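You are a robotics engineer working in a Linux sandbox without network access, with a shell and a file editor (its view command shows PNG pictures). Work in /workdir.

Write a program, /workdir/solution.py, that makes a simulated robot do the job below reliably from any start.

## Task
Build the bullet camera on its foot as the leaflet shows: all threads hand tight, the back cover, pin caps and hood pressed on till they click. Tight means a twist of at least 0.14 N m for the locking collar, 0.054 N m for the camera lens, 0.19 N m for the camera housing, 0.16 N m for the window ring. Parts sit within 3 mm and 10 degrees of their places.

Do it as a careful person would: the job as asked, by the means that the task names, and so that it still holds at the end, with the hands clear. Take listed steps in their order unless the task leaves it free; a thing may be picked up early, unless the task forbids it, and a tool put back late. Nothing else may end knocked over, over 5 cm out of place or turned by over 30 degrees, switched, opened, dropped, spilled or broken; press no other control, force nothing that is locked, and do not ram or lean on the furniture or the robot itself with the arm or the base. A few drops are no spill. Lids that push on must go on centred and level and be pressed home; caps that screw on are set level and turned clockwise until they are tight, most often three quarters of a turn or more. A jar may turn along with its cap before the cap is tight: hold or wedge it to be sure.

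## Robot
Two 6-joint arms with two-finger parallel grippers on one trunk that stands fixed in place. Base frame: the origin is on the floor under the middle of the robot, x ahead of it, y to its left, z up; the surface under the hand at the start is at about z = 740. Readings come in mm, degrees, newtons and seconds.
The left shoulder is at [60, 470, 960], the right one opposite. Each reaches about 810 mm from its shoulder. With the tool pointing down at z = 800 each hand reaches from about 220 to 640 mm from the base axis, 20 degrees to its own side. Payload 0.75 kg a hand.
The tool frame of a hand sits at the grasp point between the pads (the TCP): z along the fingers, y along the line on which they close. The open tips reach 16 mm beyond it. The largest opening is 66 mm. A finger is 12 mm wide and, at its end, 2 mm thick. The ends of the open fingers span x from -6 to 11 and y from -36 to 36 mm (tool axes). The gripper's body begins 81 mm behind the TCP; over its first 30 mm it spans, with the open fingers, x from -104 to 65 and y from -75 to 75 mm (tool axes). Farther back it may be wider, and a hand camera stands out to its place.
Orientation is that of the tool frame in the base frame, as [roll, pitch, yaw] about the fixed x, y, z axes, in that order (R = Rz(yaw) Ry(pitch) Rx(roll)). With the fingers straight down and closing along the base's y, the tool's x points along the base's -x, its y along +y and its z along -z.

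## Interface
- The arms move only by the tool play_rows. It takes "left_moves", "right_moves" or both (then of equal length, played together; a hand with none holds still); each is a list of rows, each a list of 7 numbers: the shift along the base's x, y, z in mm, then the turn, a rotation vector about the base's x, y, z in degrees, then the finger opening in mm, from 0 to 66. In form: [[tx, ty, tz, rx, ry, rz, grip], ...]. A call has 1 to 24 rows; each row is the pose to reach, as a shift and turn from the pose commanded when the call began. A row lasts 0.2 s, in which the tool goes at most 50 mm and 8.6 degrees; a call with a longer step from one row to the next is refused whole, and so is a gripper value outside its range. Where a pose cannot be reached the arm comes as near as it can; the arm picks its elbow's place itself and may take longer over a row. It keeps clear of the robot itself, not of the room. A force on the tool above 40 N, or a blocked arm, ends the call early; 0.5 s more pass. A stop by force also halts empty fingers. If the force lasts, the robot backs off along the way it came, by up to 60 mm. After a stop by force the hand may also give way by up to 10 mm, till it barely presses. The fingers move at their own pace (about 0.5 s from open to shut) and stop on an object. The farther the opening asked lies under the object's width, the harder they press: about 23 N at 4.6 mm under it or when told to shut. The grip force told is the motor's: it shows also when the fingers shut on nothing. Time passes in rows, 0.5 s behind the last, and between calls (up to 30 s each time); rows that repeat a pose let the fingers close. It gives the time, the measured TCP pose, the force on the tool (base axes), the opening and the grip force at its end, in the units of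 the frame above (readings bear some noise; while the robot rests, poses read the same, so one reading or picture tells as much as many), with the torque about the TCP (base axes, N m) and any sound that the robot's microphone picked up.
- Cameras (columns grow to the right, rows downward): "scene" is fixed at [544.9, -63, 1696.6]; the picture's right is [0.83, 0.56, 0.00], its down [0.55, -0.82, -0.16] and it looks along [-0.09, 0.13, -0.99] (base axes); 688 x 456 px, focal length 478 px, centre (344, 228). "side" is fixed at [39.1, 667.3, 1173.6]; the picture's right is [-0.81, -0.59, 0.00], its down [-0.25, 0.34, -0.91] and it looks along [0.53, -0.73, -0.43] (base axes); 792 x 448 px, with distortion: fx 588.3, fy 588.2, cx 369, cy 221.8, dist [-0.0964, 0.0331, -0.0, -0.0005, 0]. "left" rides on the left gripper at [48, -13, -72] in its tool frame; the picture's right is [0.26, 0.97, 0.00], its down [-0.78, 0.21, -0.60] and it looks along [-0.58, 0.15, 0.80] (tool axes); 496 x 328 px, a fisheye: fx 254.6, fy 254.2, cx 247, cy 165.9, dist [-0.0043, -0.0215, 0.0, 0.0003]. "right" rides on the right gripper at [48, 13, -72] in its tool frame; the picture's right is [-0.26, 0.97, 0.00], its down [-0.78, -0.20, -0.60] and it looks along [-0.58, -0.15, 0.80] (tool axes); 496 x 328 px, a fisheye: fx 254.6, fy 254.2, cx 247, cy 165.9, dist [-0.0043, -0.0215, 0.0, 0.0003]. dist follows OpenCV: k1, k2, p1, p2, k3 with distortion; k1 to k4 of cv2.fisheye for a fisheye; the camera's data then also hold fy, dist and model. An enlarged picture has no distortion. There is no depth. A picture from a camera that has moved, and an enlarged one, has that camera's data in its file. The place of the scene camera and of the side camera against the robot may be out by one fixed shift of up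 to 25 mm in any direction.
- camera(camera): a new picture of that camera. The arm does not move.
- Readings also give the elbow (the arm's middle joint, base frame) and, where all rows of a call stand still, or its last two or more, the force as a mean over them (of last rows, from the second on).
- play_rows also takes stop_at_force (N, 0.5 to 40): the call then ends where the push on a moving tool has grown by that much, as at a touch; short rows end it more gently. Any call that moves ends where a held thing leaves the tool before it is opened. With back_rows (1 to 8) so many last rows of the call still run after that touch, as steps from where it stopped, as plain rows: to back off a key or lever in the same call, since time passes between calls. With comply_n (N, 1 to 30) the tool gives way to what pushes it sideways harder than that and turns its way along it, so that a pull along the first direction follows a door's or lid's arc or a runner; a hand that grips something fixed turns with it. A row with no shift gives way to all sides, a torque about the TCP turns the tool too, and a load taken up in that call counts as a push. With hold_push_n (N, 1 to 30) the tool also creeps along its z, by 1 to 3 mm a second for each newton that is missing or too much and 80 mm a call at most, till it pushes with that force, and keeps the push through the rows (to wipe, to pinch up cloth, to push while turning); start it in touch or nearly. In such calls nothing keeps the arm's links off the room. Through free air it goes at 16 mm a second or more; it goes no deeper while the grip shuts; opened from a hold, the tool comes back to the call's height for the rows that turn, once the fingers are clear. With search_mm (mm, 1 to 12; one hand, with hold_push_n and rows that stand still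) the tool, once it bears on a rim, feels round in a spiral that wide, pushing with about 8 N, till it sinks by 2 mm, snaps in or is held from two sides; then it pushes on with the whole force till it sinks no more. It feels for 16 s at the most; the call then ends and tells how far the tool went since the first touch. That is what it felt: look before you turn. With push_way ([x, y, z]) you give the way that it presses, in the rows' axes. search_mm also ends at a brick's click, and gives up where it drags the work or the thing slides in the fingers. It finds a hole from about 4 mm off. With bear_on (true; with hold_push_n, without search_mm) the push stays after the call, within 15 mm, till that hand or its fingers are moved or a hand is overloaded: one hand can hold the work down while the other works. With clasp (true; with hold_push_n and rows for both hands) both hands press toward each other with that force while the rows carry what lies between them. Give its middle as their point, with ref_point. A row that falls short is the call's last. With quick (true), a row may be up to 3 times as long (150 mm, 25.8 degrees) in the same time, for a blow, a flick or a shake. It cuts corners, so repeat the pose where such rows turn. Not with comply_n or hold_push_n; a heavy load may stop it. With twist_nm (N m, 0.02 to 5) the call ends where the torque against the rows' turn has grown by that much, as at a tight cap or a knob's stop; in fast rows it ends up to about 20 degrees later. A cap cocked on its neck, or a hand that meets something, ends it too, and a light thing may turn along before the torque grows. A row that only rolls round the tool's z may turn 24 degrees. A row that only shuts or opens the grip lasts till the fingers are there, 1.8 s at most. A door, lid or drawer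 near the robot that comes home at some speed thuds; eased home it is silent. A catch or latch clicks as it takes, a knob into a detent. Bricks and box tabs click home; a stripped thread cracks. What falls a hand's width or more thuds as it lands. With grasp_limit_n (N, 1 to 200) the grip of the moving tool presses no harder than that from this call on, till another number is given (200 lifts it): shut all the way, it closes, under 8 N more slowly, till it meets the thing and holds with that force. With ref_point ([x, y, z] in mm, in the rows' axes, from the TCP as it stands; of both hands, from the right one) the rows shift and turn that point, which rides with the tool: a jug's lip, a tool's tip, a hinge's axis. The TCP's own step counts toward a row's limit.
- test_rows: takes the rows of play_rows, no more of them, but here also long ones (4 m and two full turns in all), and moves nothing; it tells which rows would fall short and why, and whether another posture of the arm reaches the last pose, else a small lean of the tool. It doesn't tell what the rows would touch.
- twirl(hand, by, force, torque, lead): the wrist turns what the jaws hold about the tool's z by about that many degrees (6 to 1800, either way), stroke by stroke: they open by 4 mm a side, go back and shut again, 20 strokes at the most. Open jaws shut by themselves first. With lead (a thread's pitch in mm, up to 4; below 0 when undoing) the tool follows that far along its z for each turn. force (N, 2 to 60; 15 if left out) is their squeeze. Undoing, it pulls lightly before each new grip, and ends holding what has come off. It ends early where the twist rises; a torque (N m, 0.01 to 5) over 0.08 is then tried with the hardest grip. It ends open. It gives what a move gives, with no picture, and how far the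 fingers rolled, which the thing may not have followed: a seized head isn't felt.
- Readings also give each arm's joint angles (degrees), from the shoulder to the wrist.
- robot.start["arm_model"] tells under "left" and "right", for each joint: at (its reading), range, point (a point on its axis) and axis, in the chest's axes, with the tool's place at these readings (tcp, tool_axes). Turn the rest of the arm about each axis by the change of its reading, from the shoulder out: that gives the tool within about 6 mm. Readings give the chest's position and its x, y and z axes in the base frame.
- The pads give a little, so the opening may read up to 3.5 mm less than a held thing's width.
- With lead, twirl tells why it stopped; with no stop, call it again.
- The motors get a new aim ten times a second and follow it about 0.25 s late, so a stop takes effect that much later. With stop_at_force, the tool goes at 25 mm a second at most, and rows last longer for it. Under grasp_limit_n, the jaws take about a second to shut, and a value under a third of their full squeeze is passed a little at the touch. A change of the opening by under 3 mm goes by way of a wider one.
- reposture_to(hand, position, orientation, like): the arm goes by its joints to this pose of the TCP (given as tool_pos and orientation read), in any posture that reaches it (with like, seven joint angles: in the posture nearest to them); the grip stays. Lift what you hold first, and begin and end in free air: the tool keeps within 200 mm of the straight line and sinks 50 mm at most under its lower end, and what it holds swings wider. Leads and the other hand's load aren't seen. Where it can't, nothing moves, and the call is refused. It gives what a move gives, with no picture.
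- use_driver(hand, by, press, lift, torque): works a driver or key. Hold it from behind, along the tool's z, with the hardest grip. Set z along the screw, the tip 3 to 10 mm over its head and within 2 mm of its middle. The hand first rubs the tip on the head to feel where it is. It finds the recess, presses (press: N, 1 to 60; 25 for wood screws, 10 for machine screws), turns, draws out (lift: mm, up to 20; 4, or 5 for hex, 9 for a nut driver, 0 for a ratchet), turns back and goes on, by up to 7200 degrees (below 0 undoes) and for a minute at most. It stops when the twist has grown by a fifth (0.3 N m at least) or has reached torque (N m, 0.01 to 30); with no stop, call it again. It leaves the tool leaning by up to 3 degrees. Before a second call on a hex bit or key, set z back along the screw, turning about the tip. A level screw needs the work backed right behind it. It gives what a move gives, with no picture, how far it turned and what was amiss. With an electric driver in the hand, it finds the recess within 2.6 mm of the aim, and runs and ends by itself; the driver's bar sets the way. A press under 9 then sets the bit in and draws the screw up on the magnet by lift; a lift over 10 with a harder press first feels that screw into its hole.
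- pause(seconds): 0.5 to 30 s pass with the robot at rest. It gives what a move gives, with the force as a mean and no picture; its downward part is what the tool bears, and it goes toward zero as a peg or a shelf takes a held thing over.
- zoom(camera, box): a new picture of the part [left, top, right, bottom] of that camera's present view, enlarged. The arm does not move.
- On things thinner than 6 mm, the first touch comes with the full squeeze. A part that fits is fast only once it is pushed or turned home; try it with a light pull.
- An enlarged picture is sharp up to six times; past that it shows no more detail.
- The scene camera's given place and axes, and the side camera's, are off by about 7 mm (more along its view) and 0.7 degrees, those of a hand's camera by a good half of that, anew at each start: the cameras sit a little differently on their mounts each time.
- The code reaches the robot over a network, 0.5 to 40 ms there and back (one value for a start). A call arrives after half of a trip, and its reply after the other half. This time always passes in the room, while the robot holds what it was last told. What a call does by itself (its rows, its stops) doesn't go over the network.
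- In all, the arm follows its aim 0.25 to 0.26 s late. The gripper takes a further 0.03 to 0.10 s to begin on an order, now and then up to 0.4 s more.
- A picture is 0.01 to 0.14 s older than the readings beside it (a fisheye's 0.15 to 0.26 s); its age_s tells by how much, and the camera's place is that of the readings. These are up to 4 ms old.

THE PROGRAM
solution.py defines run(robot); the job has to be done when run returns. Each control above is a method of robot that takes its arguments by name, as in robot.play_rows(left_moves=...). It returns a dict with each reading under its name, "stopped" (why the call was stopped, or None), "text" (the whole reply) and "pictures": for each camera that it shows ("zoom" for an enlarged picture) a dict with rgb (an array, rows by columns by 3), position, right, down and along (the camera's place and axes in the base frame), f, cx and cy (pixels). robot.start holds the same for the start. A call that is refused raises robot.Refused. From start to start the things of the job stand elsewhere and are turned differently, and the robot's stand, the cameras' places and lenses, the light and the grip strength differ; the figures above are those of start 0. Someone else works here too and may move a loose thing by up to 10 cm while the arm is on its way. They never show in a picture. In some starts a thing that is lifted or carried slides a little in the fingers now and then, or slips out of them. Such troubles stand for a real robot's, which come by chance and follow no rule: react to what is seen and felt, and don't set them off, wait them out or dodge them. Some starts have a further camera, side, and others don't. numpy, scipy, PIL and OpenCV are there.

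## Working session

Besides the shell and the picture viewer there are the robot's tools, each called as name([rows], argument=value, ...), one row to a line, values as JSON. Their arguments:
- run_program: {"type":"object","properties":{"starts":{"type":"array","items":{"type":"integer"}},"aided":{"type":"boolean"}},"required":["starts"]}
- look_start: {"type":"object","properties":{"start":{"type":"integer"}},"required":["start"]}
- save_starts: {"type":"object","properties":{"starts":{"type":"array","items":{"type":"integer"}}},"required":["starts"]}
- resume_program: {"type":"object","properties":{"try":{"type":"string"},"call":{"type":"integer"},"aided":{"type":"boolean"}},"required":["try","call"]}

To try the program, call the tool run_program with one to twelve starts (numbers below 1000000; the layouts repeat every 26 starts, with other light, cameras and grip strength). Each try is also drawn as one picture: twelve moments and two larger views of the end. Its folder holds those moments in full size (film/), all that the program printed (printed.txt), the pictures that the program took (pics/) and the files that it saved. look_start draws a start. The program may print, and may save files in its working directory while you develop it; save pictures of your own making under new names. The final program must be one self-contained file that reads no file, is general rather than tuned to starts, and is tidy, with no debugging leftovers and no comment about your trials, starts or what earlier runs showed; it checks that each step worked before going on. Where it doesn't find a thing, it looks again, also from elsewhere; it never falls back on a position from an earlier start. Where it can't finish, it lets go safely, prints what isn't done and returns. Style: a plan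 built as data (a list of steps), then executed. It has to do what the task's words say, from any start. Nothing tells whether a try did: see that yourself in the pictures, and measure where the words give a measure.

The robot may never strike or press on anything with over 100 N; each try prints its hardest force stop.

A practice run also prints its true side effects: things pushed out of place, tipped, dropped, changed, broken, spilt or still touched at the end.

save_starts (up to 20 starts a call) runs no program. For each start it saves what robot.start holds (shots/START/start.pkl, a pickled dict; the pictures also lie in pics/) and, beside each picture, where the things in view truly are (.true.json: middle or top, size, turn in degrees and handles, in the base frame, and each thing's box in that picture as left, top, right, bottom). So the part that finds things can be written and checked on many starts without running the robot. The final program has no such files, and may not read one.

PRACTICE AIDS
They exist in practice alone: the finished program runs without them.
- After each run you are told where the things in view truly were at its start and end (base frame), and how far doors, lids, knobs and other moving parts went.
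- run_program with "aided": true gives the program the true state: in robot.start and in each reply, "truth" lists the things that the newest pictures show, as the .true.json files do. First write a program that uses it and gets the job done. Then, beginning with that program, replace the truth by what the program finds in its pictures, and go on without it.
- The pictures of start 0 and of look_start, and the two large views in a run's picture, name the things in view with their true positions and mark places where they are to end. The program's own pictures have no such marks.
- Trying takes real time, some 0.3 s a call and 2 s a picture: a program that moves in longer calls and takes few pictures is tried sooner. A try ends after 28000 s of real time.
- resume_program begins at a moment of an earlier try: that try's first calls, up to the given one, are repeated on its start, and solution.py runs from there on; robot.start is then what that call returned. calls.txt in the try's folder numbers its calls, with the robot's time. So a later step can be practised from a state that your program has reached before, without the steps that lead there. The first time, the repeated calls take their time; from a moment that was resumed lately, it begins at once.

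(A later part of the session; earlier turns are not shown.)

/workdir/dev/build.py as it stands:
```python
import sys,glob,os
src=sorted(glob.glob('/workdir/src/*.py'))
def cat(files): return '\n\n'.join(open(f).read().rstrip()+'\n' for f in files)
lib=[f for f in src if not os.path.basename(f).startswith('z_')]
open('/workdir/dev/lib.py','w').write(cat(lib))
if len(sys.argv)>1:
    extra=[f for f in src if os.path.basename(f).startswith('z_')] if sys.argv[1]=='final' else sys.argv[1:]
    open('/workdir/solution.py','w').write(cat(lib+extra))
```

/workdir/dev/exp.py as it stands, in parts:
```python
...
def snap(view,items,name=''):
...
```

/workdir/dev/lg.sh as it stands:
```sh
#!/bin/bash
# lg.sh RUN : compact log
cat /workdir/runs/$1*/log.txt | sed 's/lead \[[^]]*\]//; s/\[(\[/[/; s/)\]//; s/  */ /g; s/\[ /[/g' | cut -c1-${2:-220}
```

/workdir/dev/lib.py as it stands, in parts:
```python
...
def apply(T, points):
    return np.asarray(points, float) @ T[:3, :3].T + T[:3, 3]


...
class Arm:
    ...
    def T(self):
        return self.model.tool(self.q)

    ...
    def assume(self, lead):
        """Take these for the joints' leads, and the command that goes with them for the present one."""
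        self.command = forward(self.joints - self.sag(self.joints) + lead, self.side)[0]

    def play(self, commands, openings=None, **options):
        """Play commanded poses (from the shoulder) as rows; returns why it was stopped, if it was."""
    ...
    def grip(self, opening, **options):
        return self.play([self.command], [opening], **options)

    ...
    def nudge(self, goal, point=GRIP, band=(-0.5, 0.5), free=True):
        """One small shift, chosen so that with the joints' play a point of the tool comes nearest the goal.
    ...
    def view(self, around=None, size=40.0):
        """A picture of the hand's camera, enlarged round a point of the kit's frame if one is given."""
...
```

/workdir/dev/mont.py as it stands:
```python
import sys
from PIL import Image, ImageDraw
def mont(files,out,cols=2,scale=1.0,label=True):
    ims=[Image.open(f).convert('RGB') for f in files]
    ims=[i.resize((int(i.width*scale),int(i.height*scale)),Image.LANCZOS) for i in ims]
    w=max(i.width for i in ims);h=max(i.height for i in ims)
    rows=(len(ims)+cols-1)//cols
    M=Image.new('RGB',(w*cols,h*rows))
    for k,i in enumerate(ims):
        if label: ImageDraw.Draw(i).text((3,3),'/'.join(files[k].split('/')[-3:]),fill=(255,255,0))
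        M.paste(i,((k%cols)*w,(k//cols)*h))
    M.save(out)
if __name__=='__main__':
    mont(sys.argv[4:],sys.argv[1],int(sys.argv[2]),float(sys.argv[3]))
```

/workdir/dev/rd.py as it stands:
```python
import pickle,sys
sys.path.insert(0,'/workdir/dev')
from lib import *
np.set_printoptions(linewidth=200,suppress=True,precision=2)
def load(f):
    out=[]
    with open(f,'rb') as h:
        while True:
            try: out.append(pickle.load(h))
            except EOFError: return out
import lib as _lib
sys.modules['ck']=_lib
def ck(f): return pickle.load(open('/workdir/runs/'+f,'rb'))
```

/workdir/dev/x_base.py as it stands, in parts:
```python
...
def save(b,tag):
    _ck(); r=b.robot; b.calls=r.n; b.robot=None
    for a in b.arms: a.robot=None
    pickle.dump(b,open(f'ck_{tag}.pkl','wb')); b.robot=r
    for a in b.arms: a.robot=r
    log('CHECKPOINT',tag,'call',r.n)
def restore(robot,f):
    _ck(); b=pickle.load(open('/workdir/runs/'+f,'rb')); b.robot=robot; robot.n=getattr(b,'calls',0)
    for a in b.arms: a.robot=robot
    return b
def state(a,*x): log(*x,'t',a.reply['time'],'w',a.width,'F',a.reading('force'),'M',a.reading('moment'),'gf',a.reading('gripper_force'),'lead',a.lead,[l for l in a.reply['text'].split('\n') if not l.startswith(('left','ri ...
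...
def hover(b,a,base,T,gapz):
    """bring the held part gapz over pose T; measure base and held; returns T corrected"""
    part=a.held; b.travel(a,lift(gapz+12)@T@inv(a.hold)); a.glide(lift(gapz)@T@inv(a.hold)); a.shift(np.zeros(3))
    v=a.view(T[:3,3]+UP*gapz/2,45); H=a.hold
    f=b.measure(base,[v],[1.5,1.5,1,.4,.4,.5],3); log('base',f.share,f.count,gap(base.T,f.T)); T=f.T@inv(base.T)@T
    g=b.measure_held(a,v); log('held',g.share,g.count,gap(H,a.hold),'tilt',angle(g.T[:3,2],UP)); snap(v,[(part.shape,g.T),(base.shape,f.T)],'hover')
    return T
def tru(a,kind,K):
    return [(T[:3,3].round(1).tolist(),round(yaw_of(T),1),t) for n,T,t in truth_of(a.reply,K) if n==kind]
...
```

```bash
cd /workdir; cat > dev/x_c.py <<'E'
def run2(robot):
    b=restore(robot,'025_start15/ck_down.pkl'); a=b.arms[0]; part=a.held; foot=b.parts[0]; pt=a.hold[:3,3]; P=np.array([.29,.27,42])
    a.nudge(np.r_[P[:2],27],pt,(-2,0),free=False); state(a,'back',apply(a.T,pt),tru(a,'cover',b.K))
    for f in (3,6,10,15):
        a.play([a.command]*8,hold_push_n=f,push_way=[0,0,-1]); state(a,'push',f,apply(a.T,pt),tru(a,'cover',b.K)); a.assume(np.zeros(6))
    v=a.view(P,50); snap(v,[(part.shape,a.T@a.hold),(foot.shape,foot.T)],'pushed')
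    a.grip(60); state(a,'open',apply(a.T,pt),tru(a,'cover',b.K)); save(b,'open')
E
python dev/build.py dev/exp.py dev/x_base.py dev/x_c.py; cat start0/pics/000_scene.json | head -c 1500; ls shots/15/pics shots/15
```

```text
{"position": [544.9, -63.0, 1696.6], "right": [0.8296, 0.5584, 0.0], "down": [0.5514, -0.8191, -0.1582], "along": [-0.0883, 0.1312, -0.9874], "f": 478.2, "cx": 344.0, "cy": 228.0, "age_s": 0.09}shots/15:
pics
start.pkl

shots/15/pics:
000_left.json
000_left.png
000_left.true.json
000_right.json
000_right.png
000_right.true.json
000_scene.json
000_scene.png
000_scene.true.json
000_side.json
000_side.png
000_side.true.json
```

resume_program(try="025_start15", call=189, aided=true)

```text
start 15: the program ran to its end; ended at 316 s after 7 calls; force stops 0; side effects: none; picture: runs/026_start15/film.png
truly, at the start (base frame, mm): sealing ring middle [575.0, 251.0, 760.0], turned -90.0 degrees; power board middle [485.0, 255.0, 763.0], turned -90.0 degrees; sensor board middle [395.0, 255.0, 763.0], turned -90.0 degrees; infrared board middle [395.0, 175.0, 762.0], turned -90.0 degrees; short spacer middle [650.0, 269.0, 745.0], turned 21.0 degrees; short spacer middle [293.0, 100.0, 745.0], turned -100.0 degrees; short spacer middle [307.0, 238.0, 744.0], turned -88.0 degrees; locking collar middle [361.0, 89.0, 756.0], turned 136.0 degrees; back cover middle [582.0, 112.0, 788.0], turned 6.0 degrees; camera lens middle [619.0, -207.0, 763.0], turned 95.0 degrees; pin cap middle [455.0, -158.0, 756.0], turned 35.0 degrees; pin cap middle [332.0, -97.0, 756.0], turned -107.0 degrees; camera housing middle [539.0, -147.0, 777.0], turned 19.0 degrees; window ring middle [440.0, 75.0, 758.0], turned -103.0 degrees; sun hood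 middle [540.0, -261.0, 773.0], turned 95.0 degrees; camera kit board middle [480.0, 20.0, 752.0], turned -90.0 degrees
truly, at the end (base frame, mm): sealing ring middle [575.0, 251.0, 760.0], turned -90.0 degrees; power board middle [485.0, 255.0, 763.0], turned -90.0 degrees; sensor board middle [395.0, 255.0, 763.0], turned -90.0 degrees; infrared board middle [395.0, 175.0, 762.0], turned -90.0 degrees; short spacer middle [650.0, 269.0, 745.0], turned 21.0 degrees; short spacer middle [293.0, 100.0, 745.0], turned -100.0 degrees; short spacer middle [612.0, 49.0, 755.0], turned 43.0 degrees; short spacer middle [307.0, 238.0, 744.0], turned -88.0 degrees; locking collar middle [531.0, 20.0, 786.0], turned 9.0 degrees; back cover middle [531.0, 20.0, 814.0], turned -90.0 degrees; camera lens middle [619.0, -207.0, 763.0], turned 95.0 degrees; pin cap middle [455.0, -158.0, 756.0], turned 35.0 degrees; pin cap middle [332.0, -97.0, 756.0], turned -107.0 degrees; camera housing middle [539.0, -147.0, 777.0], turned 19.0 degrees; window ring middle [440.0, 75.0, 758.0], turned -103.0 degrees; sun hood middle [540.0, -261.0, 773.0], turned 95.0 degrees
```

```bash
cd /workdir; dev/lg.sh 026 500; python dev/mont.py /tmp/a.png 2 1.3 runs/025_start15/v003_down.jpg runs/026_start15/v001*.jpg
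```

```text
back [1.21 -0.57 27.26] [1.0, -1.0, 26.0], -1.0, 1 t 305.5 w 47.3 F [0.7 -1.3 1. ] M [-0.03 -0.1 0.07] gf 25.6 
push 3 [2.17 -1.9 27.18] [2.0, -2.0, 26.0], -1.0, 2 t 307.6 w 47.3 F [-0.6 -0.7 7.9] M [0.22 0.3 0. ] gf 25.1 ['heard: snap']
push 6 [2.53 -2.4 27.29] [2.0, -3.0, 26.0], -1.0, 2 t 309.7 w 47.3 F [0.9 1. 10.4] M [0.26 0.39 0.15] gf 25.1 
push 10 [2.99 -3.65 27.5 ] [3.0, -3.0, 26.0], -1.0, 3 t 311.9 w 47.3 F [-1.3 1.8 12.4] M [0.24 0.41 0.07] gf 24.7 
push 15 [3.77 -5.04 27.03] [3.0, -4.0, 26.0], 0.0, 4 t 314.0 w 47.3 F [-9.2 8. 15.9] M [0.24 0.49 -0.01] gf 25.2 
open [3.69 -5.05 27.33] [1.0, 0.0, 26.0], 0.0, 0 t 316.2 w 60.3 F [-0.6 1.3 0. ] M [0.04 0.09 -0.04] gf 0.1 
CHECKPOINT open call 196
```

View /tmp/a.png

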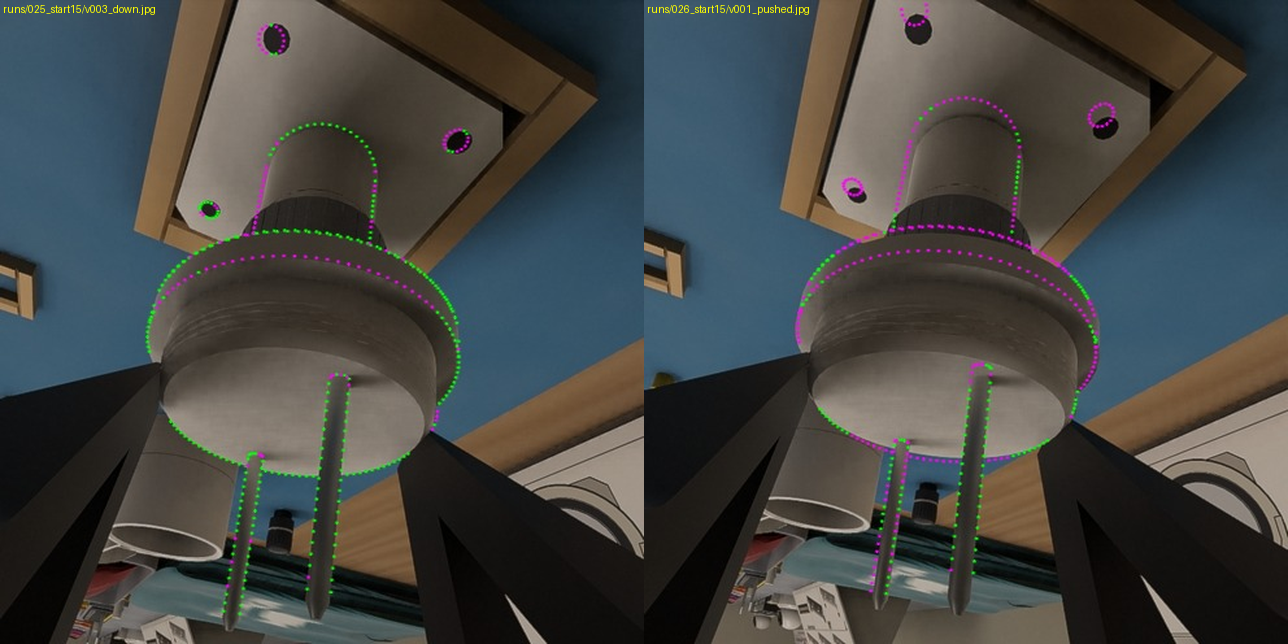

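```bash
cd /workdir
python - <<'E'
import sys; sys.path.insert(0,'/workdir/dev')
from rd import *
c=load('runs/026_start15/calls.pkl')[1]; print({k:v for k,v in c[3].items() if k not in('truth','text')}); print(c[3]['text'][:200]); print(c[3]['truth'][0])
E
```

```text
{'stopped': None, 'time': 307.6, 'left_tool_pos': [532.1, 21.8, 832.4], 'left_orientation': [-178.2, 32.2, 99.4], 'left_force': [-0.6, -0.7, 7.9], 'left_mean force': [0.52, -0.03, 5.01], 'left_moment': [0.22, 0.3, 0.0], 'left_grip_width': 47.3, 'left_gripper_force': 25.1, 'left_joint angles': [36.6, 56.6, 0.0, 47.6, 28.1, 56.1, -56.4], 'left_elbow': [287.0, 301.1, 1075.0], 'right_tool_pos': [328.6, -442.5, 1018.9], 'right_orientation': [-179.8, 0.7, -179.9], 'right_force': [0.0, 0.3, 0.0], 'right_mean force': [0.0, 0.09, -0.03], 'right_moment': [-0.02, -0.03, 0.02], 'right_grip_width': 66.0, 'right_gripper_force': 0.1, 'right_joint angles': [6.1, -16.6, 0.0, 115.4, -0.3, 80.6, 6.0], 'right_elbow': [32.2, -473.0, 1265.1], "left joints allow a turn about the tool's z of": [110.0, -230.0], 'chest position': [-0.0, 0.1, 960.0], 'chest axes': [[1.0, 0.0, 0.0002], [0.0, 1.0, -0.0001], [-0.0002, 0.0001, 1.0]], 'heard': 'snap'}
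time: 307.6
left_tool_pos: [532.1, 21.8, 832.4]
left_orientation: [-178.2, 32.2, 99.4]
left_force: [-0.6, -0.7, 7.9]
left_mean force: [0.52, -0.03, 5.01]
left_moment: [0.22, 0.3, 0.0]
left_grip_width:
{'name': 'sealing ring', 'centre': [575.0, 251.0, 760.0], 'size': [56.0, 56.0, 4.0], 'yaw': -90.0, 'tilt': 0, 'foot_top_z': [758.0, 762.0]}
```

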